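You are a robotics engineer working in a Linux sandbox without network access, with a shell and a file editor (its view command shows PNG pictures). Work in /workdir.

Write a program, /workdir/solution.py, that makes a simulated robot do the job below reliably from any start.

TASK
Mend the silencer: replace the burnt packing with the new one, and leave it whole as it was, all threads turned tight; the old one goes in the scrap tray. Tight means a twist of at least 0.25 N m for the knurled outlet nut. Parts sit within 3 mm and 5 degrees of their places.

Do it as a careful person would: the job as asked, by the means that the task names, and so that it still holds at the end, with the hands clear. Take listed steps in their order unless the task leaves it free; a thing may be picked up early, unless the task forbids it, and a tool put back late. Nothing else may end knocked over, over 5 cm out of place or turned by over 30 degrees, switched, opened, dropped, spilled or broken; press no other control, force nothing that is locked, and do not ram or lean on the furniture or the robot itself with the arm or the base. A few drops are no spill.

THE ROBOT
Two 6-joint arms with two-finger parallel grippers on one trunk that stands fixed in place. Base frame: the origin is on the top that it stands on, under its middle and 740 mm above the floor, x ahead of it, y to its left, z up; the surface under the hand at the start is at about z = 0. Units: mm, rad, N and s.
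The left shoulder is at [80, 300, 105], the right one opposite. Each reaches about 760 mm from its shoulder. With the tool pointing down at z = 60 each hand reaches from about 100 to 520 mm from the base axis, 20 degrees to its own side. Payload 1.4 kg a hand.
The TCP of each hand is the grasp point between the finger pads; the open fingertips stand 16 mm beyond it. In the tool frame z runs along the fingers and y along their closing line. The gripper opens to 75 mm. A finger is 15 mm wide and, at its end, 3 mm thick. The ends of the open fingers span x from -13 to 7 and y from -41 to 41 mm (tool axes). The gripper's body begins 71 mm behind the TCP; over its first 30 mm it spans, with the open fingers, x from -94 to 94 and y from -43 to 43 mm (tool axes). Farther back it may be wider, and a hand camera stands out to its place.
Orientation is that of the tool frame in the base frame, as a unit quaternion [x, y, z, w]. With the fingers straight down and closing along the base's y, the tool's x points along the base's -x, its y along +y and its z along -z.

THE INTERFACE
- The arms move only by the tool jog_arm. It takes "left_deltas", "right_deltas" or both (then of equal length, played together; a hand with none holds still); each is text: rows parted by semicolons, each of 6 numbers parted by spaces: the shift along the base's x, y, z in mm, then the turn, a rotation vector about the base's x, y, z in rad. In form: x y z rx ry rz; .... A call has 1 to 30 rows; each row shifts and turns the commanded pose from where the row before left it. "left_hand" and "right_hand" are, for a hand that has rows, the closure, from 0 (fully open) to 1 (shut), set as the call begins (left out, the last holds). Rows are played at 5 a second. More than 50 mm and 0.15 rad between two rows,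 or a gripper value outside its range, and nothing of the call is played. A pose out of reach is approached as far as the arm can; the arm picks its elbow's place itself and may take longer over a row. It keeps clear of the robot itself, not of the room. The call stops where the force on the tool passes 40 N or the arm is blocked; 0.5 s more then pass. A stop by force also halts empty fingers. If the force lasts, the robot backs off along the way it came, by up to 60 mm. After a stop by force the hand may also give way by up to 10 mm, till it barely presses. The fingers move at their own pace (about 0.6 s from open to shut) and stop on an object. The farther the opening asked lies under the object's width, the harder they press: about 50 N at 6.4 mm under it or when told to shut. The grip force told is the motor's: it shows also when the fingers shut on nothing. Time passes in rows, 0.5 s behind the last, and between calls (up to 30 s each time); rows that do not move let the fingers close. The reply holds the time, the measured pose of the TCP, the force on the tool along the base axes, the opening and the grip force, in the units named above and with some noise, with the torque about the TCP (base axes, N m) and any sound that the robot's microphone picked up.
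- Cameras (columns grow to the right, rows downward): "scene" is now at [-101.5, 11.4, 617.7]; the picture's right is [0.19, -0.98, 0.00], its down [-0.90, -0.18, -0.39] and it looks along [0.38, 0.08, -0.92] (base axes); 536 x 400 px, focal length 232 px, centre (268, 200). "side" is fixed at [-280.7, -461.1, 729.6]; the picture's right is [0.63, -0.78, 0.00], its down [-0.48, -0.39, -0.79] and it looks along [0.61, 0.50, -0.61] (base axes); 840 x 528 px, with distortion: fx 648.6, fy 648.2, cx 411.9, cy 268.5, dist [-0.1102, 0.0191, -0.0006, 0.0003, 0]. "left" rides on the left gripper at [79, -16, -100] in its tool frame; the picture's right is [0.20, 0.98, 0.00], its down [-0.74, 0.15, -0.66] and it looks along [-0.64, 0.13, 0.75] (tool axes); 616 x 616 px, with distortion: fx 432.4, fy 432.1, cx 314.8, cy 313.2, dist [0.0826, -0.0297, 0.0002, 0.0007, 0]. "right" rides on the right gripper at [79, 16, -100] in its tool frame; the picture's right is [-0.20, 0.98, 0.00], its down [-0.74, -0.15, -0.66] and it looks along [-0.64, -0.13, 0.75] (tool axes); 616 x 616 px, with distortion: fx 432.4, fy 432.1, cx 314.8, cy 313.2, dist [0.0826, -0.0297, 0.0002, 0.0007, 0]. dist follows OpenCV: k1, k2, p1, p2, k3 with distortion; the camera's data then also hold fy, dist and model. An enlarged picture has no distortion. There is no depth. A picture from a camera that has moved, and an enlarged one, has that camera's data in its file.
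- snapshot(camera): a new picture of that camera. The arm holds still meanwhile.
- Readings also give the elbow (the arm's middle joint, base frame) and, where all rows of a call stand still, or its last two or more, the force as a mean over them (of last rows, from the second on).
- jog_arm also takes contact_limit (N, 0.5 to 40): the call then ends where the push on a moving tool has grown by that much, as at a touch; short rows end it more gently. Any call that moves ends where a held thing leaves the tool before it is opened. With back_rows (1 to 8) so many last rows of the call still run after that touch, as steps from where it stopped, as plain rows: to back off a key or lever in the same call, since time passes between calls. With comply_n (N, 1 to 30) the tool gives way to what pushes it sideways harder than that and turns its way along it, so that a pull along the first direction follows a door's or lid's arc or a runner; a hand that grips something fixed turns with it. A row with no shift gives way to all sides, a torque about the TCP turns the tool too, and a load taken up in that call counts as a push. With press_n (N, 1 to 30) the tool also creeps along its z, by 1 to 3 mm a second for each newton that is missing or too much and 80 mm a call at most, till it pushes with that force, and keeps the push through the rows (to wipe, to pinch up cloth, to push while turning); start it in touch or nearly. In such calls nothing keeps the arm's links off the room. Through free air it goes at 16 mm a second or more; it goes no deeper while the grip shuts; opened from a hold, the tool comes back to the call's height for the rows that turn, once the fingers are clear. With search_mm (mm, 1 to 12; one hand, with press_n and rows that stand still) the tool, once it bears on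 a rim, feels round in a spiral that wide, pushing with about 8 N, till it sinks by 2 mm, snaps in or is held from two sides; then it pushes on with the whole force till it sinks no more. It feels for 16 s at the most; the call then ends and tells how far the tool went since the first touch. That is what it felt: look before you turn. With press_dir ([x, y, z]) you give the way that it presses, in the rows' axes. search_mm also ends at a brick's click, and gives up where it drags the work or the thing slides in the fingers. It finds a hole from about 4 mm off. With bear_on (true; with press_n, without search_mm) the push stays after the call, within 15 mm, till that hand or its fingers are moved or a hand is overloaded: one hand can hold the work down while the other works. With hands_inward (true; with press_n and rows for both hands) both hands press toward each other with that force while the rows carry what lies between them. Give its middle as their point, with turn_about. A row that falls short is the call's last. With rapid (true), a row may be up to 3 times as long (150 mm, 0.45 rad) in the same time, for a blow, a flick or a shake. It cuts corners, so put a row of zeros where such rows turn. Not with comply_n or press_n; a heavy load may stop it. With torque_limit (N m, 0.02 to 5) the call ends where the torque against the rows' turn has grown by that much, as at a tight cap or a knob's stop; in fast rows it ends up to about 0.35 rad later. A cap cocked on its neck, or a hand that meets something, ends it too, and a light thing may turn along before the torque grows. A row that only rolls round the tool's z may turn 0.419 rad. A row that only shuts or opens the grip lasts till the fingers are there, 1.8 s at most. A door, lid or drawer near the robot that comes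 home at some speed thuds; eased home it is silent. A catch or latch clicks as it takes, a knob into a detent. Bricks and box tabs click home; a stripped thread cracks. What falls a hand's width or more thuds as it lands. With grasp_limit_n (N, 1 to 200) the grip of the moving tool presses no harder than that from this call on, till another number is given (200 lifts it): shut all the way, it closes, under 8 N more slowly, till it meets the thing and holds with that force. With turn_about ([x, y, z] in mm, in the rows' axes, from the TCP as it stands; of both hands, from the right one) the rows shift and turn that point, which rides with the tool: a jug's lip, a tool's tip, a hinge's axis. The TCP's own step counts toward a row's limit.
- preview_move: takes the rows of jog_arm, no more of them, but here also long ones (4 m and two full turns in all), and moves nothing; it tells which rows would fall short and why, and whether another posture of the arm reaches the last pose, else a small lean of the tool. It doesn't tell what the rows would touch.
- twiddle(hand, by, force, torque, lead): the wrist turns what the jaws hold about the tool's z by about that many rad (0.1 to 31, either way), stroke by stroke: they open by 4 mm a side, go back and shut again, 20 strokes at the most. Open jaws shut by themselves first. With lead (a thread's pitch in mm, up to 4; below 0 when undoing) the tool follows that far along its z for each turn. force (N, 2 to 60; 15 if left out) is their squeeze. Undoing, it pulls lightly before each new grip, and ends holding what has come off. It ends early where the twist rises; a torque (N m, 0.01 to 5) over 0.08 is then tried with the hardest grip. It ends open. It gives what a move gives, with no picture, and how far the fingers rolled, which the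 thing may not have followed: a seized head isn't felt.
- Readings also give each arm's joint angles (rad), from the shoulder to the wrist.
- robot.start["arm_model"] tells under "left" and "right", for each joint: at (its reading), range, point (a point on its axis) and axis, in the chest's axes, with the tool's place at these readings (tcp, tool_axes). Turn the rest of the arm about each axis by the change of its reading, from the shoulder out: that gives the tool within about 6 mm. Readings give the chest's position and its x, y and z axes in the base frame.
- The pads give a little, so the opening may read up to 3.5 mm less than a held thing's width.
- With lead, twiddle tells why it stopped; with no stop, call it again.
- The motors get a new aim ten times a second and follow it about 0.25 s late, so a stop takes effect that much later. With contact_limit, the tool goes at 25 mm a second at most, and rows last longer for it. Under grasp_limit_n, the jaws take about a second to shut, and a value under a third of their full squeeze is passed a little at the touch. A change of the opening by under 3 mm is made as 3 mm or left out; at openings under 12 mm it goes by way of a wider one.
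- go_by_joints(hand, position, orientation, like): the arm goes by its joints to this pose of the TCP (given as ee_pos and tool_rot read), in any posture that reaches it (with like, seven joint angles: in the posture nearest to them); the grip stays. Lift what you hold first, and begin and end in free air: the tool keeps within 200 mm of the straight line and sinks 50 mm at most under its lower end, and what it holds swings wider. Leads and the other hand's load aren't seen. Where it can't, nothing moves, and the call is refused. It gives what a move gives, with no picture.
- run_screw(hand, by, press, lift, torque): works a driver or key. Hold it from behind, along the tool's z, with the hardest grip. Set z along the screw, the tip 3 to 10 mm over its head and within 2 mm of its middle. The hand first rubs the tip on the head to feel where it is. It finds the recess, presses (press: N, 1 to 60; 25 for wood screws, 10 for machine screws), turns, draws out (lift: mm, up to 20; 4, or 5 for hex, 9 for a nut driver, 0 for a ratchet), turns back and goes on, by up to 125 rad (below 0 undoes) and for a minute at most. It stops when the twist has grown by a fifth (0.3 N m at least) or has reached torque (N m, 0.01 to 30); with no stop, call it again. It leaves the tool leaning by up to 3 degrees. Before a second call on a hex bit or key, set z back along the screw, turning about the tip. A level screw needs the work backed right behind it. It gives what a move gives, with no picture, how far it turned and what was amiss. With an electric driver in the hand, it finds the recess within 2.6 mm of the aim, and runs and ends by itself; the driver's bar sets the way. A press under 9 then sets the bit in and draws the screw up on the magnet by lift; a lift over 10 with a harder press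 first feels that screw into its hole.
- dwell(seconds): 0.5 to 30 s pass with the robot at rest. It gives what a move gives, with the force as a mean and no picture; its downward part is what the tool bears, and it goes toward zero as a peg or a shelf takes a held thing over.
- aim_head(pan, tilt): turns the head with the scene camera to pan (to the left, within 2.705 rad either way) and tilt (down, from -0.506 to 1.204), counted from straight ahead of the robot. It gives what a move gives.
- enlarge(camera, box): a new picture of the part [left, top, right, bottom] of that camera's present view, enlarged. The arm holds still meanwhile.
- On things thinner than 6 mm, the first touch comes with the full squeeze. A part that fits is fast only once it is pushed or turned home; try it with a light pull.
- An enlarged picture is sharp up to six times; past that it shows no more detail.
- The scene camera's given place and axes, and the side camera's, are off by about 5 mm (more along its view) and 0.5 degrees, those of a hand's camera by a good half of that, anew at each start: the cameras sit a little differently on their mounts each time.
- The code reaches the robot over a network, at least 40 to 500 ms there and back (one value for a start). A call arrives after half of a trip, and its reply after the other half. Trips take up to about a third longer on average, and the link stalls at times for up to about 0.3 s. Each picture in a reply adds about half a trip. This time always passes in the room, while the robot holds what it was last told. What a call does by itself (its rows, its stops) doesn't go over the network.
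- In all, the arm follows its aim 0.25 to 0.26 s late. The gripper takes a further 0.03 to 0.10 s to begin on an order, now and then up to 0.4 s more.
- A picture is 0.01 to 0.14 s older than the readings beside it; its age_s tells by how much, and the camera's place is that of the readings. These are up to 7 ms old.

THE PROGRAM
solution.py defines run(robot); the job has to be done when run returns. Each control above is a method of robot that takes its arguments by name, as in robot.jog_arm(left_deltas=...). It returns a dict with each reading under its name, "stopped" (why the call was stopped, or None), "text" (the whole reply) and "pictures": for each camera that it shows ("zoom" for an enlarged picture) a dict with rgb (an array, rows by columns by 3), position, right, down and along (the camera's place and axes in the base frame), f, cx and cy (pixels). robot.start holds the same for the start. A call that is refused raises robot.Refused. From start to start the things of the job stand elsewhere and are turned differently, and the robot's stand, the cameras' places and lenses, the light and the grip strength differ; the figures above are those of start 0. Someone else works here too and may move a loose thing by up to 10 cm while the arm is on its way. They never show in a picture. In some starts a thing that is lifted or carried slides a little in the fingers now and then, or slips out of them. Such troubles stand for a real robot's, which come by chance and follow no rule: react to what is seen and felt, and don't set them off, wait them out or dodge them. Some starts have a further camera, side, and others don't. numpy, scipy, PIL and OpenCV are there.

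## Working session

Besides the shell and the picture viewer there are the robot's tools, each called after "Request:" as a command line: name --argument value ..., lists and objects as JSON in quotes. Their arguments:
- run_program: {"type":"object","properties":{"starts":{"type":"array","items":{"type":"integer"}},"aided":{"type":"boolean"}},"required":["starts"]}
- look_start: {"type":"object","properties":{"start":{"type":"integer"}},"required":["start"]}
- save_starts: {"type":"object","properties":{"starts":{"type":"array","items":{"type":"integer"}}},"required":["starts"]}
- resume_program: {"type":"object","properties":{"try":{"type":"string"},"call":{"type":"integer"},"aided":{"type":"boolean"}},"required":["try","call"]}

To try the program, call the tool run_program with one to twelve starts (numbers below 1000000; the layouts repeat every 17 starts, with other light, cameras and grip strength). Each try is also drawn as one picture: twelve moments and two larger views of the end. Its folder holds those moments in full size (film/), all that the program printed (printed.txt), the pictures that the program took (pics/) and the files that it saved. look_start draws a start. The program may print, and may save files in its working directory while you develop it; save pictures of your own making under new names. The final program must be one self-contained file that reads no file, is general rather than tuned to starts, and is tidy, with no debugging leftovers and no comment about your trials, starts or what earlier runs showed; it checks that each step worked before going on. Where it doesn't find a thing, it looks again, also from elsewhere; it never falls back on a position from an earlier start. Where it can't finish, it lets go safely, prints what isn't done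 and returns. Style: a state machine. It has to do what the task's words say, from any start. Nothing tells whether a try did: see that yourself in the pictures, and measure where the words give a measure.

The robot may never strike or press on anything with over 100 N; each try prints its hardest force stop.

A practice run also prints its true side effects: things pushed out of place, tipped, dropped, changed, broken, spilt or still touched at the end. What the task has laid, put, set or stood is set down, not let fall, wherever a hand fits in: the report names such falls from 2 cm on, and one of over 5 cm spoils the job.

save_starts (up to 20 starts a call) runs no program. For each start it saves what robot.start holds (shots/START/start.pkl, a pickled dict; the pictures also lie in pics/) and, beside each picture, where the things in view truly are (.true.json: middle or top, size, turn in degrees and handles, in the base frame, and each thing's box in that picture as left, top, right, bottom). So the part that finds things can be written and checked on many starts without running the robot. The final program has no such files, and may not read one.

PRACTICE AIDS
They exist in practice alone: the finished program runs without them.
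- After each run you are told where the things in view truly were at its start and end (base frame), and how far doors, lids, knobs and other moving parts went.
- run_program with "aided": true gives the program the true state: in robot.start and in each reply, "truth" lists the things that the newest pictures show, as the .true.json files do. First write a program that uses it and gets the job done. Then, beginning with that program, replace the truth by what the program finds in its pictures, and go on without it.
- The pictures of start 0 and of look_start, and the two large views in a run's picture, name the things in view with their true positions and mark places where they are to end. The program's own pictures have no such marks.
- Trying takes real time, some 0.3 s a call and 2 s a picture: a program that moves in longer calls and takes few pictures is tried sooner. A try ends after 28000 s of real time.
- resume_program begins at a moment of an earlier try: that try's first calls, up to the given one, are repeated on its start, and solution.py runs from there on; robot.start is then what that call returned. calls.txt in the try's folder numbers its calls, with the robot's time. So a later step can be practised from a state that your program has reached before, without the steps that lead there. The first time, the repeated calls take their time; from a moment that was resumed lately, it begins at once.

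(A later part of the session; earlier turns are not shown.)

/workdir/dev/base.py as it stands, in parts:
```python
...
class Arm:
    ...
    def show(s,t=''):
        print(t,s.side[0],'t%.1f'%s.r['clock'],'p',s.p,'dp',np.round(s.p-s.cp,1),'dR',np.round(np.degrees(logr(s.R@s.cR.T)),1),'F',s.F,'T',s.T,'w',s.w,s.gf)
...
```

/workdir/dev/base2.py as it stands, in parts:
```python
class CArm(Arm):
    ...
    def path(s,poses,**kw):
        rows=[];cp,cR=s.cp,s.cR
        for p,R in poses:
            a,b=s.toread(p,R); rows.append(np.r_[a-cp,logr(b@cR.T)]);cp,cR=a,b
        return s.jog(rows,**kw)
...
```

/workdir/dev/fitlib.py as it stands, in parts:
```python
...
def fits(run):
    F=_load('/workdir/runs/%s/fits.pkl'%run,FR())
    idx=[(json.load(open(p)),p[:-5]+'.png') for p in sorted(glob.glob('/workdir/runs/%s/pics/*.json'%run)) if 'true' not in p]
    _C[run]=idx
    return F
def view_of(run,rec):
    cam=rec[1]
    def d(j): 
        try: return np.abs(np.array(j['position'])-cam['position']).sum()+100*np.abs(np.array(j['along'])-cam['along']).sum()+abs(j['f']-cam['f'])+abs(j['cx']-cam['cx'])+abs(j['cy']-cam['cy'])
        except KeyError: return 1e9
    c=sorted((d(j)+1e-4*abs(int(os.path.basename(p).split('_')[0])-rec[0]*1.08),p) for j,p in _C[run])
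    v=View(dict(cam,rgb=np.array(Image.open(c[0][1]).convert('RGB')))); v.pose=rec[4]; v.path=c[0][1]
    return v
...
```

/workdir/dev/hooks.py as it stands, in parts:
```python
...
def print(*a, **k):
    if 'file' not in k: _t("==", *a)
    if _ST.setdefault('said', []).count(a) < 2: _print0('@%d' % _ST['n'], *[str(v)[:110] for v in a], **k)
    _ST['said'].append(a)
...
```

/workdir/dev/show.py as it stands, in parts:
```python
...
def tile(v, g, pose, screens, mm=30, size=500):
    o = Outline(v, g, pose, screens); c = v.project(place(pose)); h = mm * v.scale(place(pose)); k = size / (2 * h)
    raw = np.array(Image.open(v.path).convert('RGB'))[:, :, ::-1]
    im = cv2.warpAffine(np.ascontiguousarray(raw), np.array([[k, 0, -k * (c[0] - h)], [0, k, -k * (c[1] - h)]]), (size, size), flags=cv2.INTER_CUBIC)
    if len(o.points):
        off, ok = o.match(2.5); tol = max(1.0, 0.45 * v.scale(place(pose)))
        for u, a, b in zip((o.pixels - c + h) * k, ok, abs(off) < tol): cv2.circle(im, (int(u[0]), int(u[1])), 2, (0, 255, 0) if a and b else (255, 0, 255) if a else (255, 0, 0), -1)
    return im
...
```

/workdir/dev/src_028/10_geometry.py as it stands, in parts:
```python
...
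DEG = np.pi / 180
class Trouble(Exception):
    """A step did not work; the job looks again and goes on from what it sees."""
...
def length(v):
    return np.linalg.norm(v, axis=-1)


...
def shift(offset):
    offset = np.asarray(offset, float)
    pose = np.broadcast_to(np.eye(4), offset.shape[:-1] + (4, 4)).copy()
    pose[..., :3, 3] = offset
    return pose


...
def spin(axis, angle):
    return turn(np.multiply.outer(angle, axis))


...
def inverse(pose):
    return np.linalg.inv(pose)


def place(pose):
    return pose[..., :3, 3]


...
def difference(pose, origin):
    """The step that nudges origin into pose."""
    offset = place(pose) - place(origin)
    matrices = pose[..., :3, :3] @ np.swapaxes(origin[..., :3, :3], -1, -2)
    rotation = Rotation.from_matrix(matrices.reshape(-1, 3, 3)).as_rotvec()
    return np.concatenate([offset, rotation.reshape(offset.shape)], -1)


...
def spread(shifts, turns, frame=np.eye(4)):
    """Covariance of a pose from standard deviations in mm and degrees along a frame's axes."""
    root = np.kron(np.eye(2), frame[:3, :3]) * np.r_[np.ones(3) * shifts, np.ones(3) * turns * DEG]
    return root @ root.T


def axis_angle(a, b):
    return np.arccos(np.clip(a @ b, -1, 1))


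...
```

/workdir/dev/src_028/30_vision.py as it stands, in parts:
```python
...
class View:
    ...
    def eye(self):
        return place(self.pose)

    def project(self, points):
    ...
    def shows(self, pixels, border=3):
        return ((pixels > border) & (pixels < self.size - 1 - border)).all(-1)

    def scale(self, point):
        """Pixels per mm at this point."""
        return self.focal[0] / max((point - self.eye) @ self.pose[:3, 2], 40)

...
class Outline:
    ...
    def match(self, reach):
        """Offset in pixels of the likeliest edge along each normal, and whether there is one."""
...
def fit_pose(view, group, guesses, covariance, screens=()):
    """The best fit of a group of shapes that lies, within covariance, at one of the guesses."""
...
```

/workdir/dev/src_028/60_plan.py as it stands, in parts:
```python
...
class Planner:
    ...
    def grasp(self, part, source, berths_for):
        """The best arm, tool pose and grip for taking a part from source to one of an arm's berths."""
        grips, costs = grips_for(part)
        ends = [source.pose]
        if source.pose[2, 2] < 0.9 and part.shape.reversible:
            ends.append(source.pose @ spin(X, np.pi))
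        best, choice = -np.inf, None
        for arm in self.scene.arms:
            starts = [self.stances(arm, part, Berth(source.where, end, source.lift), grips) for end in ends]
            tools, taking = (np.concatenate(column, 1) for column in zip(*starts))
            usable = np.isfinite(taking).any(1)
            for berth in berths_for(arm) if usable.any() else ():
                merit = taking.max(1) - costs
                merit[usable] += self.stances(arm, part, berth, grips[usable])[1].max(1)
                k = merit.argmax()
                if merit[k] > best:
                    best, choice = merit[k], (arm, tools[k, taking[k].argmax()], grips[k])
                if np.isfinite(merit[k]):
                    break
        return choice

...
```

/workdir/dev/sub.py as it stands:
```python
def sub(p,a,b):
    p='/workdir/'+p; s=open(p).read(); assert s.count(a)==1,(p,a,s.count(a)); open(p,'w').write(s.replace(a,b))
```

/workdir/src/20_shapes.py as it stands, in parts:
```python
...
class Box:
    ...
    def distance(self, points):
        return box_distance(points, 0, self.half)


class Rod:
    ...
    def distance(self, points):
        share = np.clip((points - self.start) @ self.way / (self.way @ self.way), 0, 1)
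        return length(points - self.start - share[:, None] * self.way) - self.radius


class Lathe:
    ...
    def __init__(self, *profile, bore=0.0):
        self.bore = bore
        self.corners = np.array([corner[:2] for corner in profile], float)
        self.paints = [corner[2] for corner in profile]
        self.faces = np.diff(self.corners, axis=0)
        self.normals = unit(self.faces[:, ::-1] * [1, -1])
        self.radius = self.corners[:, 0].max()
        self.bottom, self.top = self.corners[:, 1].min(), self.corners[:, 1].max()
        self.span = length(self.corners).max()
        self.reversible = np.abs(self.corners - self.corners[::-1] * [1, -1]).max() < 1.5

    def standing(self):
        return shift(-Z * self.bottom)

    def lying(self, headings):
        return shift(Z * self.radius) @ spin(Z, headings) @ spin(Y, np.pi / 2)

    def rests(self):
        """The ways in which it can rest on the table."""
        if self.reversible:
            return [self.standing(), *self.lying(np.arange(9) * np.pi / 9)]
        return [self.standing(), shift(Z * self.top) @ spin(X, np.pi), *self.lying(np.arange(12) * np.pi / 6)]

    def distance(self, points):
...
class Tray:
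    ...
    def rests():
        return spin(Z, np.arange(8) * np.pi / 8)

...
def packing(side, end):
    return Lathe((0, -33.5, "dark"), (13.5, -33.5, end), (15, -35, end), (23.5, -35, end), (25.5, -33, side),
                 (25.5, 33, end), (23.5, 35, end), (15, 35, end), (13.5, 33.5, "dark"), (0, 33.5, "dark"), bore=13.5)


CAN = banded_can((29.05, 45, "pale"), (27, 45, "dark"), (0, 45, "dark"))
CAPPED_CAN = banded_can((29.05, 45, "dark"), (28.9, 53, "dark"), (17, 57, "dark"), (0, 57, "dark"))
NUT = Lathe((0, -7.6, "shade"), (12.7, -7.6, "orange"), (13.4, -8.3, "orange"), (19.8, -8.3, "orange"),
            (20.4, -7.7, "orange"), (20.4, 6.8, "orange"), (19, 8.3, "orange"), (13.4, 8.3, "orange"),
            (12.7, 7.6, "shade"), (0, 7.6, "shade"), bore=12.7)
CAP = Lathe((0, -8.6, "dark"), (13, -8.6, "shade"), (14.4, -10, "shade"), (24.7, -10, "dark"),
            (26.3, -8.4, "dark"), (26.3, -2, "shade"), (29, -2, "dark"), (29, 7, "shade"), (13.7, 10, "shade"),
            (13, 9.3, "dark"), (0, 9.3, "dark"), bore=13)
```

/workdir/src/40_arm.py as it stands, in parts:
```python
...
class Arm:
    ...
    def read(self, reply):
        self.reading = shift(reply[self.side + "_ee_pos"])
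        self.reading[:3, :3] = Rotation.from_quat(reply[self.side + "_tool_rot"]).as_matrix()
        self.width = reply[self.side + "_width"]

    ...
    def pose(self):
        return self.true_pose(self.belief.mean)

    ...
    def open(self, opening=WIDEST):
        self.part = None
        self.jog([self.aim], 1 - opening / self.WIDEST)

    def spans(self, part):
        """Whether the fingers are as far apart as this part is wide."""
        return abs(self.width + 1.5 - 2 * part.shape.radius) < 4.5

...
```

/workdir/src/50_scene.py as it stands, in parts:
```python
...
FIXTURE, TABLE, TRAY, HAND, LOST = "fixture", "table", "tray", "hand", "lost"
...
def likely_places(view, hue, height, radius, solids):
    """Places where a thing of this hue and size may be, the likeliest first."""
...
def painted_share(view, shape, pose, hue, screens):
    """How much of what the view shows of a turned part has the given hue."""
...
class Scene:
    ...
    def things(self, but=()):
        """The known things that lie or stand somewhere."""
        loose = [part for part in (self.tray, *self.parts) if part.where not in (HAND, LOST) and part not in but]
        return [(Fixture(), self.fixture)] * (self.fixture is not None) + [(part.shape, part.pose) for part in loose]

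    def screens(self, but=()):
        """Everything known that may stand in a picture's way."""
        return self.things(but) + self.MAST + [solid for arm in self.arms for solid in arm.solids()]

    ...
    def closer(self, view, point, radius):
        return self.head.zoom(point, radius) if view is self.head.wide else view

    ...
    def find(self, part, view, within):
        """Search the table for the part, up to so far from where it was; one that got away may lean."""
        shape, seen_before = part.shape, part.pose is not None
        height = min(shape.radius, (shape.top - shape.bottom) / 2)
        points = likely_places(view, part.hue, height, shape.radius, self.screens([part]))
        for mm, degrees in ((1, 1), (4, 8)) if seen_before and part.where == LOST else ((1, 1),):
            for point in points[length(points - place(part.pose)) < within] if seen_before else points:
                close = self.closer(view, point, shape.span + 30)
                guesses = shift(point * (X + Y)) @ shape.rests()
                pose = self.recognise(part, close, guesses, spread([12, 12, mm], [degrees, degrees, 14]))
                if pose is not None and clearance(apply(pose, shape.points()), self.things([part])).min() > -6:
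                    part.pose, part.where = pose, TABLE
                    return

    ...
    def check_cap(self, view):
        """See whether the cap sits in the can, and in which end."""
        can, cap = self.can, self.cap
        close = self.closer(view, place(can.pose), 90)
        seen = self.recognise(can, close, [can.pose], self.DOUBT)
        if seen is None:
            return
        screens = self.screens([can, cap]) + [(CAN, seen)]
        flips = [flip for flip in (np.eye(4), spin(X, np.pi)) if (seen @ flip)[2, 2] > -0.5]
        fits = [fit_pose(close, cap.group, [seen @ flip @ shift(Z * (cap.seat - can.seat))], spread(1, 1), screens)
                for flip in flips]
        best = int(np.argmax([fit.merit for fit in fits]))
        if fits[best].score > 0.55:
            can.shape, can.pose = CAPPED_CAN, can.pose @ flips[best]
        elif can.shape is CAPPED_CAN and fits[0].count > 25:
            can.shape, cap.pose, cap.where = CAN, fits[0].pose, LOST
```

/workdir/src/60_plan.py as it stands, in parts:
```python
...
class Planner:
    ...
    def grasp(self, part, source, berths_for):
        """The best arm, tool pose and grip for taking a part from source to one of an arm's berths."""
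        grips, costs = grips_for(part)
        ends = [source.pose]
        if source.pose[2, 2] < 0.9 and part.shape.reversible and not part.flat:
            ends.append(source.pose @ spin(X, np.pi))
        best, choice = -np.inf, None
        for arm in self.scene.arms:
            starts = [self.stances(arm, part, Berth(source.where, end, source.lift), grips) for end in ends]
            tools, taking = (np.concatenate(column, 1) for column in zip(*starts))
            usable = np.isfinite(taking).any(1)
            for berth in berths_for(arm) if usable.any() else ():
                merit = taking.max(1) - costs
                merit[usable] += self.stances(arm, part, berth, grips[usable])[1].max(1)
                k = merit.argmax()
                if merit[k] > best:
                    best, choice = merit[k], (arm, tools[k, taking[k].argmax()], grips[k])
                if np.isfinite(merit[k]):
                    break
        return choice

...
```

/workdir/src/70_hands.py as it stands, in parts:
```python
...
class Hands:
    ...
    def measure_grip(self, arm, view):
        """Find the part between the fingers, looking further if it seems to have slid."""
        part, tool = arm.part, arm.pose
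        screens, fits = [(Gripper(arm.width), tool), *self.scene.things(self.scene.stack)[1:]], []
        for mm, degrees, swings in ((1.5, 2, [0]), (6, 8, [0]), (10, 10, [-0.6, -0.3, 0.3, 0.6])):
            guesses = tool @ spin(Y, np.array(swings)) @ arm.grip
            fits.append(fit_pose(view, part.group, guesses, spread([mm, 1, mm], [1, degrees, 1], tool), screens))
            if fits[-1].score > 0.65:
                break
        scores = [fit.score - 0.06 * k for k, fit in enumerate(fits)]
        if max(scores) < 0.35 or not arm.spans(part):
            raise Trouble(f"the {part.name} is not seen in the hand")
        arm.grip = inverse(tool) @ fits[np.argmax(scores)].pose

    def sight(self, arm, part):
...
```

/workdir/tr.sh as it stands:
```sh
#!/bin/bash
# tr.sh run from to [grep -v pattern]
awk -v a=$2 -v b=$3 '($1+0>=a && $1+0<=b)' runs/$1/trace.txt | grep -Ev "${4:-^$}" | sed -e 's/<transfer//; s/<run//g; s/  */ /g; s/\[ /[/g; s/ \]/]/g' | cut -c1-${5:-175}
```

```bash
cd /workdir && python3 - <<'E'
import sys; sys.path.insert(0,'dev')
from sub import sub
sub('src/20_shapes.py','''* [1, -1]).max() < 1.5''','''* [1, -1]).max() < 0.1''')
sub('src/20_shapes.py','''        if self.reversible:
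            return [self.standing(), *self.lying(np.arange(9) * np.pi / 9)]
        return [self.standing(), shift(Z * self.top) @ spin(X, np.pi), *self.lying(np.arange(12) * np.pi / 6)]
''','''        rests = np.array([self.standing(), *self.lying(np.arange(9) * np.pi / 9)])
        turned_over = rests @ spin(X, np.pi)
        turned_over[0, 2, 3] = self.top
        return rests if self.reversible else np.vstack([rests, turned_over])
''')
sub('src/60_plan.py',' and part.shape.reversible and not part.flat:',' and part.shape.reversible:')
sub('src/50_scene.py','''        shape, seen_before = part.shape, part.pose is not None
        height = min(shape.radius, (shape.top - shape.bottom) / 2)
        points = likely_places(view, part.hue, height, shape.radius, self.screens([part]))
        for mm, degrees in ((1, 1), (4, 8)) if seen_before and part.where == LOST else ((1, 1),):
            for point in points[length(points - place(part.pose)) < within] if seen_before else points:
                close = self.closer(view, point, shape.span + 30)
                guesses = shift(point * (X + Y)) @ shape.rests()
''','''        shape, rests = part.shape, part.shape.rests()
        middles = place(rests @ shift(Z * (shape.top + shape.bottom) / 2))[:, 2]
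        points = likely_places(view, part.hue, middles.min(), shape.radius, self.screens([part]))
        if part.pose is not None:
            points = points[length(points - place(part.pose)) < within]
        if self.clutter:
            points = points[self.clutter.distance(points) > -10]
        got_away = part.where == LOST and part.pose is not None
        for mm, degrees in ((1, 1), (4, 8)) if got_away else ((1, 1),):
            for point in points:
                close, sight = self.closer(view, point, shape.span + 30), point - view.eye
                guesses = shift((point + np.outer(middles - point[2], sight / sight[2])) * (X + Y)) @ rests
''')
sub('src/50_scene.py','if fits[best].score > 0.55:','if fits[best].score > 0.5:')
E
python3 - <<'E'
exec(open('/workdir/dev/env.py').read())
for n,s in dict(NUT=NUT,CAP=CAP,CAN=CAN,CC=CAPPED_CAN,p=packing('white','white')).items(): print(n,s.reversible,np.abs(s.corners - s.corners[::-1] * [1, -1]).max(), len(s.rests()))
E
cat > dev/ab2.py <<'E'
exec(open('/workdir/dev/fitlib.py').read())
from multiprocessing import Pool
import collections
def one(run):
    out = []; F = fits(run)
    for r in F:
        if not r[3].startswith('measure_grip') or len(r[6]) > 1 or r[7][:3, :3].trace() > 10: continue
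        fx = [q for q in F if q[0] == r[0] and q[2] == 'Fix']
        if not fx: continue
        fx = fx[0]; P = fx[6][0]
        if length((place(r[9].pose) - place(P))[:2]) > 40: continue
        extra = [(s, P @ o) for s, o in fx[5]] + [s for s in fx[8][:-4]]
        v = view_of(run, r); f0 = fit_pose(v, r[5], r[6], r[7], r[8]); f = fit_pose(v, r[5], r[6], r[7], r[8] + extra)
        out.append((run, r[0], r[2], f0.score, f0.count, f.score, f.count, difference(f.pose, f0.pose)))
    return out
runs = [os.path.basename(r) for p in sys.argv[1:] for r in sorted(glob.glob('/workdir/runs/%s*' % p))]
with Pool(2) as p: R = sum(p.map(one, runs), [])
G = collections.defaultdict(list)
for r in R: G[r[2]].append(r)
for k, g in sorted(G.items()):
    a = np.array([[r[3], r[5], length(r[7][:3]), length(r[7][3:5]) / DEG, r[6] / max(r[4], 1)] for r in g])
    print(k, len(g), 'old', np.percentile(a[:, 0], [0, 10, 50]), 'new', np.percentile(a[:, 1], [0, 10, 50]), 'mm', np.percentile(a[:, 2], [50, 95, 100]), 'deg', np.percentile(a[:, 3], [50, 95]), 'n', np.percentile(a[:, 4], [0, 10, 50]))
for r in sorted(R, key=lambda r: r[5] - r[3])[:4] + sorted(R, key=lambda r: r[5])[:8]: print(r[0], r[1], r[2], '%.2f n%d -> %.2f n%d' % r[3:7])
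E
export OMP_NUM_THREADS=1 OPENBLAS_NUM_THREADS=1; time python3 dev/ab2.py 026_start4[0-6] 030_start74 030_start65 030_start66 028_start58
```

```text
NUT False 0.9000000000000004 20
CAP False 10.4 20
CAN True 0.0 10
CC False 31.6 20
p True 0.0 10
can 162 old [0.79 0.82 0.85] new [0.79 0.82 0.85] mm [0.   0.03 0.16] deg [0.   0.02] n [0.75 1.   1.  ]
new 64 old [0.47 0.58 0.88] new [0.66 0.79 0.89] mm [0.   0.38 0.71] deg [0.   0.71] n [0.41 0.56 1.  ]
nut 131 old [0.3  0.53 0.75] new [0.49 0.55 0.76] mm [0.   0.29 1.01] deg [0.   0.63] n [0.55 0.71 1.  ]
old 18 old [0.57 0.6  0.64] new [0.57 0.6  0.64] mm [0.   0.01 0.06] deg [0.   0.02] n [0.88 1.   1.  ]
030_start65 213 nut 0.58 n55 -> 0.52 n46
030_start74 193 nut 0.76 n50 -> 0.71 n38
030_start66 467 nut 0.77 n71 -> 0.73 n60
026_start46 284 can 0.89 n152 -> 0.85 n124
030_start65 222 nut 0.49 n55 -> 0.49 n55
030_start65 273 nut 0.49 n57 -> 0.49 n57
030_start65 285 nut 0.49 n57 -> 0.49 n57
030_start65 298 nut 0.49 n57 -> 0.49 n57
030_start65 302 nut 0.50 n62 -> 0.50 n62
030_start65 294 nut 0.51 n55 -> 0.51 n55
030_start65 283 nut 0.52 n56 -> 0.52 n56
030_start65 213 nut 0.58 n55 -> 0.52 n46
real	1m0.729s
user	1m54.655s
sys	0m0.452s
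```

```bash
cd /workdir && python3 - <<'E'
import sys; sys.path.insert(0,'dev')
from sub import sub
sub('src/70_hands.py','*self.scene.things(self.scene.stack)[1:]], []','*self.scene.things()], []')
E
./tr.sh 030_start65 190 226 "share|fit Fix|fit Tra|fit new|fit can|fit cap" 185 | sed 's/measure_grip<look</mg /; s/_follow<//' | grep -v "^[0-9. ]* [lr] reach" | head -44
```

```text
190 367.4 r travel<reach_for n17 d [121.6 108.6 -78.9] p [306.2 -373.8 147.1] lag [1.4 -0.7 -0. -0.2 0.3 0.4] F [-2.6 0. -1.6] Tz -0.07 w 59.0 
191 371.4 r travel<reach_for n17 d [11.1 198.2 -80.1] p [319.9 -168.3 65.6] lag [0.2 1. -0.8 -0.1 -0. 0.3] F [-0.5 -0.6 -0.3] Tz -0.03 w 59.0 
192 371.4 fit nut sight<reach_for<pick_up s0.81 n62 at [327.6 -178.6 20.3] tilt 90.4 d [1.3 0.9 -0.2 -0.2 -0.1 0.3] nut[329, -177, 21]/90
194 372.6 fit nut sight<reach_for<pick_up s0.77 n61 at [327.9 -179. 20.1] tilt 90.6 d [0.3 -0.4 -0.1 -0.2 -0.1 0.4] nut[329, -177, 21]/90
196 374.2 fit nut sight<reach_for<pick_up s0.68 n60 at [327.9 -178.5 20.3] tilt 90.4 d [0.1 0.5 0.1 0.2 0. -2.5] nut[329, -177, 21]/90
200 378.9 r shut<close_on<pick_up n2 d [0. 0. 0.] c1.00 {'grasp_limit_n': 60} p [326.8 -175.3 29.2] lag [0.1 0.3 0.3 0.2 -0. -0.2] F [0.1 0.5 0.2] Tz 0.01 w 39.8 
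202 380.1 fit nut mg lift s0.58 n72 at [328.5 -178.1 32.1] tilt 91.0 d [1. -1.1 0.1 -0.6 -0.2 0.4] nut[330, -176, 32]/90
202 380.1 fit nut mg lift s0.60 n72 at [328.6 -178.2 32.5] tilt 90.8 d [1.1 -1.2 0.5 -0.4 -0.2 0.4] nut[330, -176, 32]/90
202 380.1 fit nut mg lift s0.48 n56 at [325.6 -172.3 28.8] tilt 73.0 d nut[330, -176, 32]/90
204 382.7 fit nut mg lift s0.64 n69 at [329.4 -179.1 64.7] tilt 90.5 d [0.1 0. -0. 0.5 0.2 0.1] nut[331, -176, 65]/90
204 382.7 fit nut mg lift s0.61 n62 at [329.5 -179.4 65.5] tilt 89.9 d [0.2 -0.3 0.8 1.1 0.4 0.2] nut[331, -176, 65]/90
204 382.7 fit nut mg lift s0.54 n61 at [330.5 -182.9 65.8] tilt 76.5 d nut[331, -176, 65]/90
204 382.7 == deliver nut fixture 
205 388.0 r travel<put n19 d [-5.3 112.7 17.3] p [321.3 -68.7 98.] lag [-0.1 2.2 3.1 0.6 -0.4 0.1] F [4.2 3.2 1.7] Tz -0.08 w 39.6 
206 392.8 r travel<put n21 d [-81.4 56.7 54.2] p [236.1 -13. 153.1] lag [0.9 0.7 3.4 0.6 -0.3 -0.] F [-2.6 -1.5 -2.7] Tz 0.03 w 39.6 
207 392.8 fit nut mg put s0.55 n55 at [238.4 -3.8 149.5] tilt 1.5 d [-0.2 0.2 0.4 1.7 0. -0.] nut[238, -2, 146]/177
207 392.8 fit nut mg put s0.67 n55 at [238.2 -5. 148.6] tilt 3.9 d [-0.4 -1.1 -0.5 4.2 -0.9 -0.1] nut[238, -2, 146]/177
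209 395.1 fit nut mg steer s0.65 n55 at [238.4 -3.5 148.6] tilt 0.6 d [-0.2 -0.1 -0.1 0.1 0.1 -0.] nut[240, 0, 148]/180
211 396.2 fit nut mg steer s0.67 n55 at [237.4 -2.4 146.2] tilt 0.5 d [-0.2 -0.1 -0. -0.1 0.1 0.] nut[239, 1, 146]/179
213 397.5 fit nut mg steer s0.58 n55 at [238.6 -2.2 142.8] tilt 0.2 d [-0.3 -0.1 0. 0. 0.1 -0.] nut[239, 2, 142]/180
213 397.5 fit nut mg steer s0.59 n54 at [238.6 -1.6 143.] tilt 1.0 d [-0.3 0.5 0.2 -0.8 0.6 -0.] nut[239, 2, 142]/180
213 397.5 fit nut mg steer s0.48 n46 at [240.1 1.1 146.9] tilt 32.4 d nut[239, 2, 142]/180
214 400.5 r sink<pass_gate n8 d [0.5 -0.3 -12.2] p [237.4 -8.9 143.3] lag [0.9 0.1 -5.7 -0.6 0.1 -0.2] F [-2.5 -3. 3.3] Tz 0.00 w 39.6 
215 400.5 fit nut mg sink s0.50 n56 at [238.4 -1.6 138.2] tilt 1.3 d [-0.1 -0.4 -0.2 0.1 0.1 0.] nut[240, 2, 139]/179
215 400.5 fit nut mg sink s0.44 n54 at [238.7 0.1 138.9] tilt 1.4 d [0.1 1.2 0.5 -2.3 1. -0.] nut[240, 2, 139]/179
215 400.5 fit nut mg sink s0.67 n55 at [240.4 11.3 147.9] tilt 15.2 d nut[240, 2, 139]/179
216 406.1 r pass_gate<put n21 d [0. -0. -0.1] p [237.1 -10. 137.5] lag [1.3 1.3 0.1 -0. -0.4 -0.2] F [-0.7 -1.9 0.2] Tz 0.06 w 39.6 
217 406.1 fit nut mg pass_gate s0.59 n54 at [239.8 10.2 142.3] tilt 14.8 d [-0.2 0.2 0.2 0.2 -0. -0.] nut[240, 1, 132]/179
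217 406.1 fit nut mg pass_gate s0.61 n54 at [240.1 10.7 142.4] tilt 14.7 d [0.1 0.7 0.4 0.1 0. 0.] nut[240, 1, 132]/179
217 406.1 fit nut mg pass_gate s0.38 n71 at [239.2 2.8 133.6] tilt 12.2 d nut[240, 1, 132]/179
218 411.0 r pass_gate<put n18 d [3.7 -2.3 0.2] p [238.4 -11.6 134.9] lag [3.9 0.6 2.7 0.4 -0.5 -0.2] F [-2.5 0.7 -1.1] Tz -0.05 w 39.6 
219 415.4 r pass_gate<put n19 d [-3.8 2.3 -0.] p [237.3 -10.4 134.3] lag [1.2 1.7 3.3 0.5 -0.5 -0.1] F [-0.2 -0.6 0.1] Tz 0.06 w 39.6 
220 415.4 fit nut mg pass_gate s0.57 n53 at [240.2 10.5 139.1] tilt 14.2 d [-0.3 0.3 0.1 -0.1 -0. -0.] nut[241, 0, 129]/179
220 415.4 fit nut mg pass_gate s0.58 n53 at [240.7 11.8 139.5] tilt 13.8 d [0.2 1.6 0.5 -0.4 0.1 0.] nut[241, 0, 129]/179
220 415.4 fit nut mg pass_gate s0.38 n69 at [241. 11.5 134.9] tilt 4.6 d nut[241, 0, 129]/179
222 420.7 fit nut mg steer s0.49 n55 at [239.7 -1.4 150.] tilt 1.0 d [0.5 -0.3 -0. 0.2 0.1 0.] nut[240, -12, 144]/166
222 420.7 fit nut mg steer s0.63 n54 at [241.1 2. 149.] tilt 4.5 d [1.9 3.1 -1. -5.2 0.5 0.1] nut[240, -12, 144]/166
222 420.7 fit nut mg steer s0.62 n52 at [237.4 -11.5 144.9] tilt 12.8 d nut[240, -12, 144]/166
225 424.0 fit nut mg steer s0.61 n54 at [240.1 -0.5 149.2] tilt 1.0 d [0.4 0.5 0.1 -0.2 -0.2 -0.] nut[238, -14, 142]/171
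225 424.0 fit nut mg steer s0.62 n55 at [240.4 0.3 149.3] tilt 0.9 d [0.7 1.3 0.2 -0.4 -0.1 0.] nut[238, -14, 142]/171
225 424.0 fit nut mg steer s0.55 n49 at [239.5 -6.2 147.9] tilt 24.9 d nut[238, -14, 142]/171
```

```bash
cd /workdir && python3 - <<'E'
import re,glob,collections
for p in sorted(glob.glob('runs/02[468]_*/trace.txt')+glob.glob('runs/030_*/trace.txt')):
    G=collections.OrderedDict()
    for l in open(p):
        m=re.match(r' *(\d+) +[\d.]+ +fit (\w+) measure_grip\S* s([\d.]+) n(\d+) at \[(.*?)\]',l)
        if m: G.setdefault((int(m[1]),m[2]),[]).append((float(m[3]),int(m[4]),[float(v) for v in m[5].split()]))
    for k,g in G.items():
        s=[a[0]-0.06*i for i,a in enumerate(g)]; b=s.index(max(s))
        if b and max(s)>0.35:
            d=sum((x-y)**2 for x,y in zip(g[0][2],g[b][2]))**.5
            if d>2: print(p[5:16],k,[a[0] for a in g],'moved %.1f'%d)
E
```

```text
024_start9/ (113, 'nut') [0.09, 0.85] moved 7.8
026_start42 (105, 'nut') [0.14, 0.81] moved 6.9
026_start43 (181, 'old') [0.43, 0.57, 0.46] moved 9.9
026_start43 (183, 'old') [0.2, 0.29, 0.57] moved 18.7
026_start43 (192, 'old') [0.44, 0.69] moved 10.6
026_start45 (236, 'new') [0.49, 0.88] moved 9.9
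026_start50 (91, 'nut') [0.38, 0.73] moved 5.5
026_start50 (202, 'new') [0.52, 0.59, 0.37] moved 2.2
028_start62 (912, 'nut') [0.28, 0.75] moved 3.9
028_start62 (2044, 'nut') [0.15, 0.8] moved 3.2
030_start63 (147, 'nut') [0.63, 0.73] moved 9.2
030_start64 (343, 'cap') [0.49, 0.62, 0.62] moved 4.0
030_start64 (346, 'cap') [0.46, 0.62, 0.73] moved 2.2
030_start64 (349, 'cap') [0.52, 0.59, 0.68] moved 2.1
030_start64 (511, 'nut') [0.34, 0.95] moved 13.3
030_start65 (134, 'nut') [0.62, 0.75] moved 10.3
030_start65 (215, 'nut') [0.5, 0.44, 0.67] moved 16.3
030_start65 (222, 'nut') [0.49, 0.63, 0.62] moved 3.8
030_start65 (290, 'nut') [0.53, 0.62, 0.57] moved 5.8
030_start65 (294, 'nut') [0.51, 0.51, 0.66] moved 2.2
030_start65 (302, 'nut') [0.47, 0.51, 0.67] moved 12.8
030_start65 (413, 'nut') [0.6, 0.89] moved 5.7
030_start66 (423, 'nut') [0.56, 0.91] moved 8.6
030_start66 (428, 'nut') [0.62, 0.81] moved 5.7
030_start66 (471, 'nut') [0.49, 0.47, 0.62] moved 7.7
030_start70 (137, 'nut') [0.59, 0.7] moved 4.0
030_start72 (341, 'nut') [0.41, 0.94] moved 14.0
030_start74 (183, 'nut') [0.58, 0.76] moved 4.2
```

```bash
cd /workdir && python3 - <<'E'
import sys; sys.path.insert(0,'dev')
from sub import sub
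sub('src/70_hands.py','''        scores = [fit.score - 0.06 * k for k, fit in enumerate(fits)]
        if max(scores) < 0.35 or not arm.spans(part):
            raise Trouble(f"the {part.name} is not seen in the hand")
        arm.grip = inverse(tool) @ fits[np.argmax(scores)].pose
''','''        best = fits[np.argmax([fit.score - 0.14 * k for k, fit in enumerate(fits)])]
        if best.score < 0.42 or not arm.spans(part):
            raise Trouble(f"the {part.name} is not seen in the hand")
        arm.grip = inverse(tool) @ best.pose
''')
E
cat > dev/lost.py <<'E'
__name__ = 'x'
exec(open('/workdir/dev/show.py').read())
run = '030_start67'; F = fits(run); T = np.array([419., 434, 10]); done = set(); ims = []
for r in F:
    if not 272 < r[0] < 400 or r[0] in done or r[2] != 'cap': continue
    v = view_of(run, r); px = v.project(T)
    if not v.shows(px, 20) or (T - v.eye) @ v.pose[:3, 2] < 50: continue
    done.add(r[0]); cam = os.path.basename(v.path)
    f = fit_pose(v, [(CAP, np.eye(4))], shift(T * (X + Y)) @ CAP.rests(), spread([12, 12, 1], [1, 1, 14]), r[8])
    L = likely_places(v, 'dark', 10, 29, r[8]) if 'zoom' not in cam else None
    print(r[0], cam, 'scale %.1f' % v.scale(T), 's%.2f n%d merit %.2f' % (f.score, f.count, f.merit), place(f.pose), 'tilt %.0f' % (axis_angle(f.pose[:3, 2], Z) / DEG), 'share %.2f' % painted_share(v, CAP, f.pose, 'dark', r[8]), None if L is None else length(L - T).round())
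    ims.append(tile(v, [(CAP, np.eye(4))], f.pose, r[8], 70, 400))
cv2.imwrite('/workdir/view/a.png', np.hstack(ims[:4]))
E
python3 dev/lost.py
```

```text
278 316_zoom.png scale 2.0 s0.86 n35 merit 0.55 [419.2  434.64   9.99] tilt 0 share 0.25 None
295 316_zoom.png scale 2.0 s0.81 n36 merit 0.52 [419.18 434.64  10.  ] tilt 0 share 0.25 None
313 333_zoom.png scale 2.0 s0.79 n38 merit 0.52 [419.21 434.64   9.99] tilt 0 share 0.31 None
317 355_zoom.png scale 3.4 s0.91 n33 merit 0.57 [419.22 434.4    9.95] tilt 0 share 0.44 None
322 355_zoom.png scale 3.4 s0.91 n33 merit 0.57 [419.22 434.4    9.95] tilt 0 share 0.44 None
350 369_zoom.png scale 2.0 s0.49 n72 merit 0.38 [430.74 421.63  29.01] tilt 89 share 0.00 None
355 393_zoom.png scale 3.4 s0.88 n34 merit 0.56 [419.17 434.4    9.95] tilt 0 share 0.25 None
360 393_zoom.png scale 3.4 s0.88 n34 merit 0.56 [419.17 434.4    9.95] tilt 0 share 0.25 None
368 406_zoom.png scale 2.0 s0.81 n36 merit 0.52 [419.18 434.63  10.  ] tilt 0 share 0.25 None
386 424_zoom.png scale 2.0 s0.81 n37 merit 0.53 [419.21 434.62   9.99] tilt 0 share 0.25 None
397 435_right.png scale 0.6 s0.00 n0 merit 0.00 [419. 434.  10.] tilt 0 share 0.00 [396. 378.]
```

```bash
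cd /workdir && ls && wc -l src/*.py && cat build.sh && cat src/80_job.py
```

```text
build.sh
dev
mont.py
pics
runs
shots
solution.py
src
start0
tr.sh
view
  183 src/10_geometry.py
  267 src/20_shapes.py
  227 src/30_vision.py
  202 src/40_arm.py
  305 src/50_scene.py
  210 src/60_plan.py
  249 src/70_hands.py
  215 src/80_job.py
 1858 total
#!/bin/bash
# ./build.sh [dev files] -> solution.py
cd /workdir; cat src/*.py "$@" > solution.py; python3 -c "compile(open('solution.py').read(),'s','exec')" && wc -l solution.py
# ----------------------------------------------------------------------- job

class Job:
    """The state machine: each state is a method that returns the next state, or None at the end."""

    MOST_STATES, MOST_SETBACKS = 200, 20
    TWIST = 0.5  # N m, with a margin over the 0.25 that is asked

    def __init__(self, robot):
        self.robot = robot
        self.scene = Scene(robot, [Arm(robot, "left"), Arm(robot, "right")])
        self.planner = Planner(self.scene)
        self.hands = Hands(self.scene, self.planner)
        self.part = self.goal = None  # the part being moved, and where it is to go
        self.deliveries = 0  # tries at putting it down
        self.setbacks = 0
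        self.tight = False

    def run(self):
        state = self.survey
        for _ in range(self.MOST_STATES):
            try:
                state = state()
            except (Trouble, self.robot.Refused) as trouble:
                self.note_setback(trouble)
                state = self.recover
            if state is None or self.setbacks > self.MOST_SETBACKS:
                break
        self.stand_down()
        undone = self.undone()
        print("Not done: " + "; ".join(undone) + "." if undone else "The silencer is mended.")

    # States.

    def survey(self):
        """Hands aside, then look until everything is accounted for."""
        scene = self.scene
        for arm in scene.arms:
            self.hands.rest(arm)
        for view in self.hands.views():
            scene.update(view)
            if not scene.missing():
                break
        for arm in scene.arms:
            self.hands.rest(arm)
        if scene.missing():
            raise Trouble("not found: " + ", ".join(part.name for part in scene.missing()))
        if scene.clutter is None:
            scene.clutter = Clutter(scene.head.look(), scene.screens())
        return self.choose if all(arm.sightings for arm in scene.arms) else self.calibrate

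    def calibrate(self):
        """Let each hand see the fixture from a safe distance before it comes near anything."""
        for arm in self.scene.arms:
            for vantage in self.planner.vantages(arm):
                if arm.sightings >= 2:
                    break
                self.hands.travel(arm, vantage)
                self.hands.look(arm)
            self.hands.rest(arm)
        if not all(arm.sightings for arm in self.scene.arms):
            raise Trouble("a hand's camera does not see the fixture")
        return self.choose

    def choose(self):
        """Strip the core of whatever is wrong on it, then build it up in order."""
        scene = self.scene
        stack, wanted = scene.stack, scene.parts[1:]
        if stack != wanted[:len(stack)] or not all(map(scene.seated, stack)):
            self.part, self.goal = stack[-1], TRAY if stack[-1] is scene.old else TABLE
            return self.unscrew_nut if self.part is scene.nut and self.part.pose[2, 2] > 0 else self.pick_up
        if scene.old.where != TRAY:
            self.part, self.goal = scene.old, TRAY
            return self.pick_up
        if len(stack) < len(wanted):
            self.part, self.goal = wanted[len(stack)], FIXTURE
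            return self.pick_up
        return None if self.tight else self.tighten_nut

    def unscrew_nut(self):
        hands, nut = self.hands, self.scene.nut
        self.tight = False
        arm, sweep = self.reach_for_nut()
        for _ in range(25):
            hands.stroke(arm, sweep, 1, 1.0)
            gripped = arm.pose
            if hands.comes_away(arm):
                nut.pose = arm.pose @ inverse(gripped) @ nut.pose
                self.part, self.goal, self.deliveries = nut, TABLE, 0
                hands.lift(arm, nut)
                return self.deliver
            hands.release_nut(arm)
        raise Trouble("the nut does not come off")

    def pick_up(self):
        """Take the part in a grip that suits its goal, or else a stop on the table on the way there."""
        part = self.part
        choice = self.clear_grasp()
        if choice is None:
            self.goal = TABLE
            choice = self.clear_grasp()
        if choice is None:
            raise self.planner.impasse(f"no hand has room to take the {part.name}")
        arm, tool, grip = choice
        part.pose, self.deliveries = tool @ grip, 0
        self.hands.reach_for(arm, part, tool)
        self.hands.close_on(arm, part)
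        self.hands.lift(arm, part)
        return self.deliver

    def deliver(self):
        """Put the held part where it is to go; if that keeps failing, on the table for a new grip."""
        arm = self.loaded_arm()
        self.deliveries += 1
        if self.deliveries > 2:
            self.goal = TABLE
        self.hands.put(arm, self.berths(arm))
        return self.survey

    def tighten_nut(self):
        """Run the nut down until the twist stops it twice in a row; take it off again if it binds or won't bite."""
        hands, nut = self.hands, self.scene.nut
        arm, sweep = self.reach_for_nut()
        heights, stopped = [nut.pose[2, 3] - nut.seat], False
        while not self.tight:
            was_stopped, pace = stopped, 0.3 if stopped else 0.5 if heights[-1] < 2 else 0.8
            stopped, turned = hands.stroke(arm, sweep[::-1], -1, pace, torque_limit=self.TWIST)
            heights.append(hands.release_nut(arm))
            firm = was_stopped and stopped and turned < 0.5
            self.tight = firm and heights[-1] < 2.2
            if not self.tight and (firm or len(heights) > 8 and heights[-1] > heights[-9] - 1):
                break
        hands.back_off(arm, nut.approach)
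        if self.tight:
            return self.survey
        if heights[-1] < 2.2:
            self.note_setback("the nut spins freely on its seat, so it has to be turned over")
            nut.pose = nut.pose @ spin(X, np.pi)
            return self.survey
        self.note_setback("the nut does not run down its thread")
        return self.unscrew_nut

    def recover(self):
        """Find out what the hands still hold, get them clear, and go on from there."""
        hands = self.hands
        self.planner.shunned += [(hands.stance, 150, 12)] * (hands.stance is not None)
        hands.stance = None
        arm = self.loaded_arm()
        if arm:
            arm.jog([arm.aim])
            if arm.spans(arm.part) and self.deliveries < 5:
                return self.deliver
            hands.shed(arm)
        for arm in self.scene.arms:
            if not hands.resting(arm):
                arm.open()
                hands.back_off(arm, 70)
        return self.survey

    # Helpers of the states.

    def note_setback(self, reason):
        print(f"Setback: {reason}.")
        self.setbacks += 1

    def loaded_arm(self):
        return next((arm for arm in self.scene.arms if arm.part), None)

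    def berths(self, arm):
        if self.goal == FIXTURE:
            return [self.planner.seat(self.part)]
        return self.planner.in_tray(self.part) if self.goal == TRAY else self.planner.parking(arm, self.part)

    def clear_grasp(self):
        """The best grasp that the robot does not refuse for being too near itself."""
        for _ in range(60):
            choice = self.planner.grasp(self.part, self.planner.berth_of(self.part), self.berths)
            if choice is None:
                break
            arm, tool, _ = choice
            way = tool @ shift(np.outer([-self.part.approach - 8, -self.part.approach / 2, 5], Z))
            if arm.keeps_clear_of_itself([*way, shift(30 * Z) @ tool]):
                return choice
            self.planner.shunned.append((tool, 5, 4))
        return None

    def reach_for_nut(self):
        nut = self.scene.nut
        arm, sweep = self.planner.stroke(nut)
        nut.pose = centred_over(self.planner.seat(nut), self.scene.seat(nut), nut.pose[2, 3] - nut.seat)
        self.hands.reach_for(arm, nut, shift(Z * (nut.pose[2, 3] - nut.seat)) @ sweep[len(sweep) // 2])
        return arm, sweep

    def stand_down(self):
        """Set down whatever is still held, and take the hands away."""
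        for arm in self.scene.arms:
            try:
                if arm.part:
                    self.hands.shed(arm)
                if not self.hands.resting(arm):
                    arm.open()
                    self.hands.back_off(arm, 70)
                    self.hands.rest(arm)
            except (Trouble, self.robot.Refused) as trouble:
                print(f"The {arm.side} hand could not get clear: {trouble}.")

    def undone(self):
        scene = self.scene
        undone = [f"the {part.name} is not in its place" for part in scene.parts[1:] if not scene.seated(part)]
        undone += ["the burnt packing is not in the scrap tray"] * (scene.old.where != TRAY)
        return undone + ["the nut has not been tightened"] * (not self.tight)


def run(robot):
    Job(robot).run()
```

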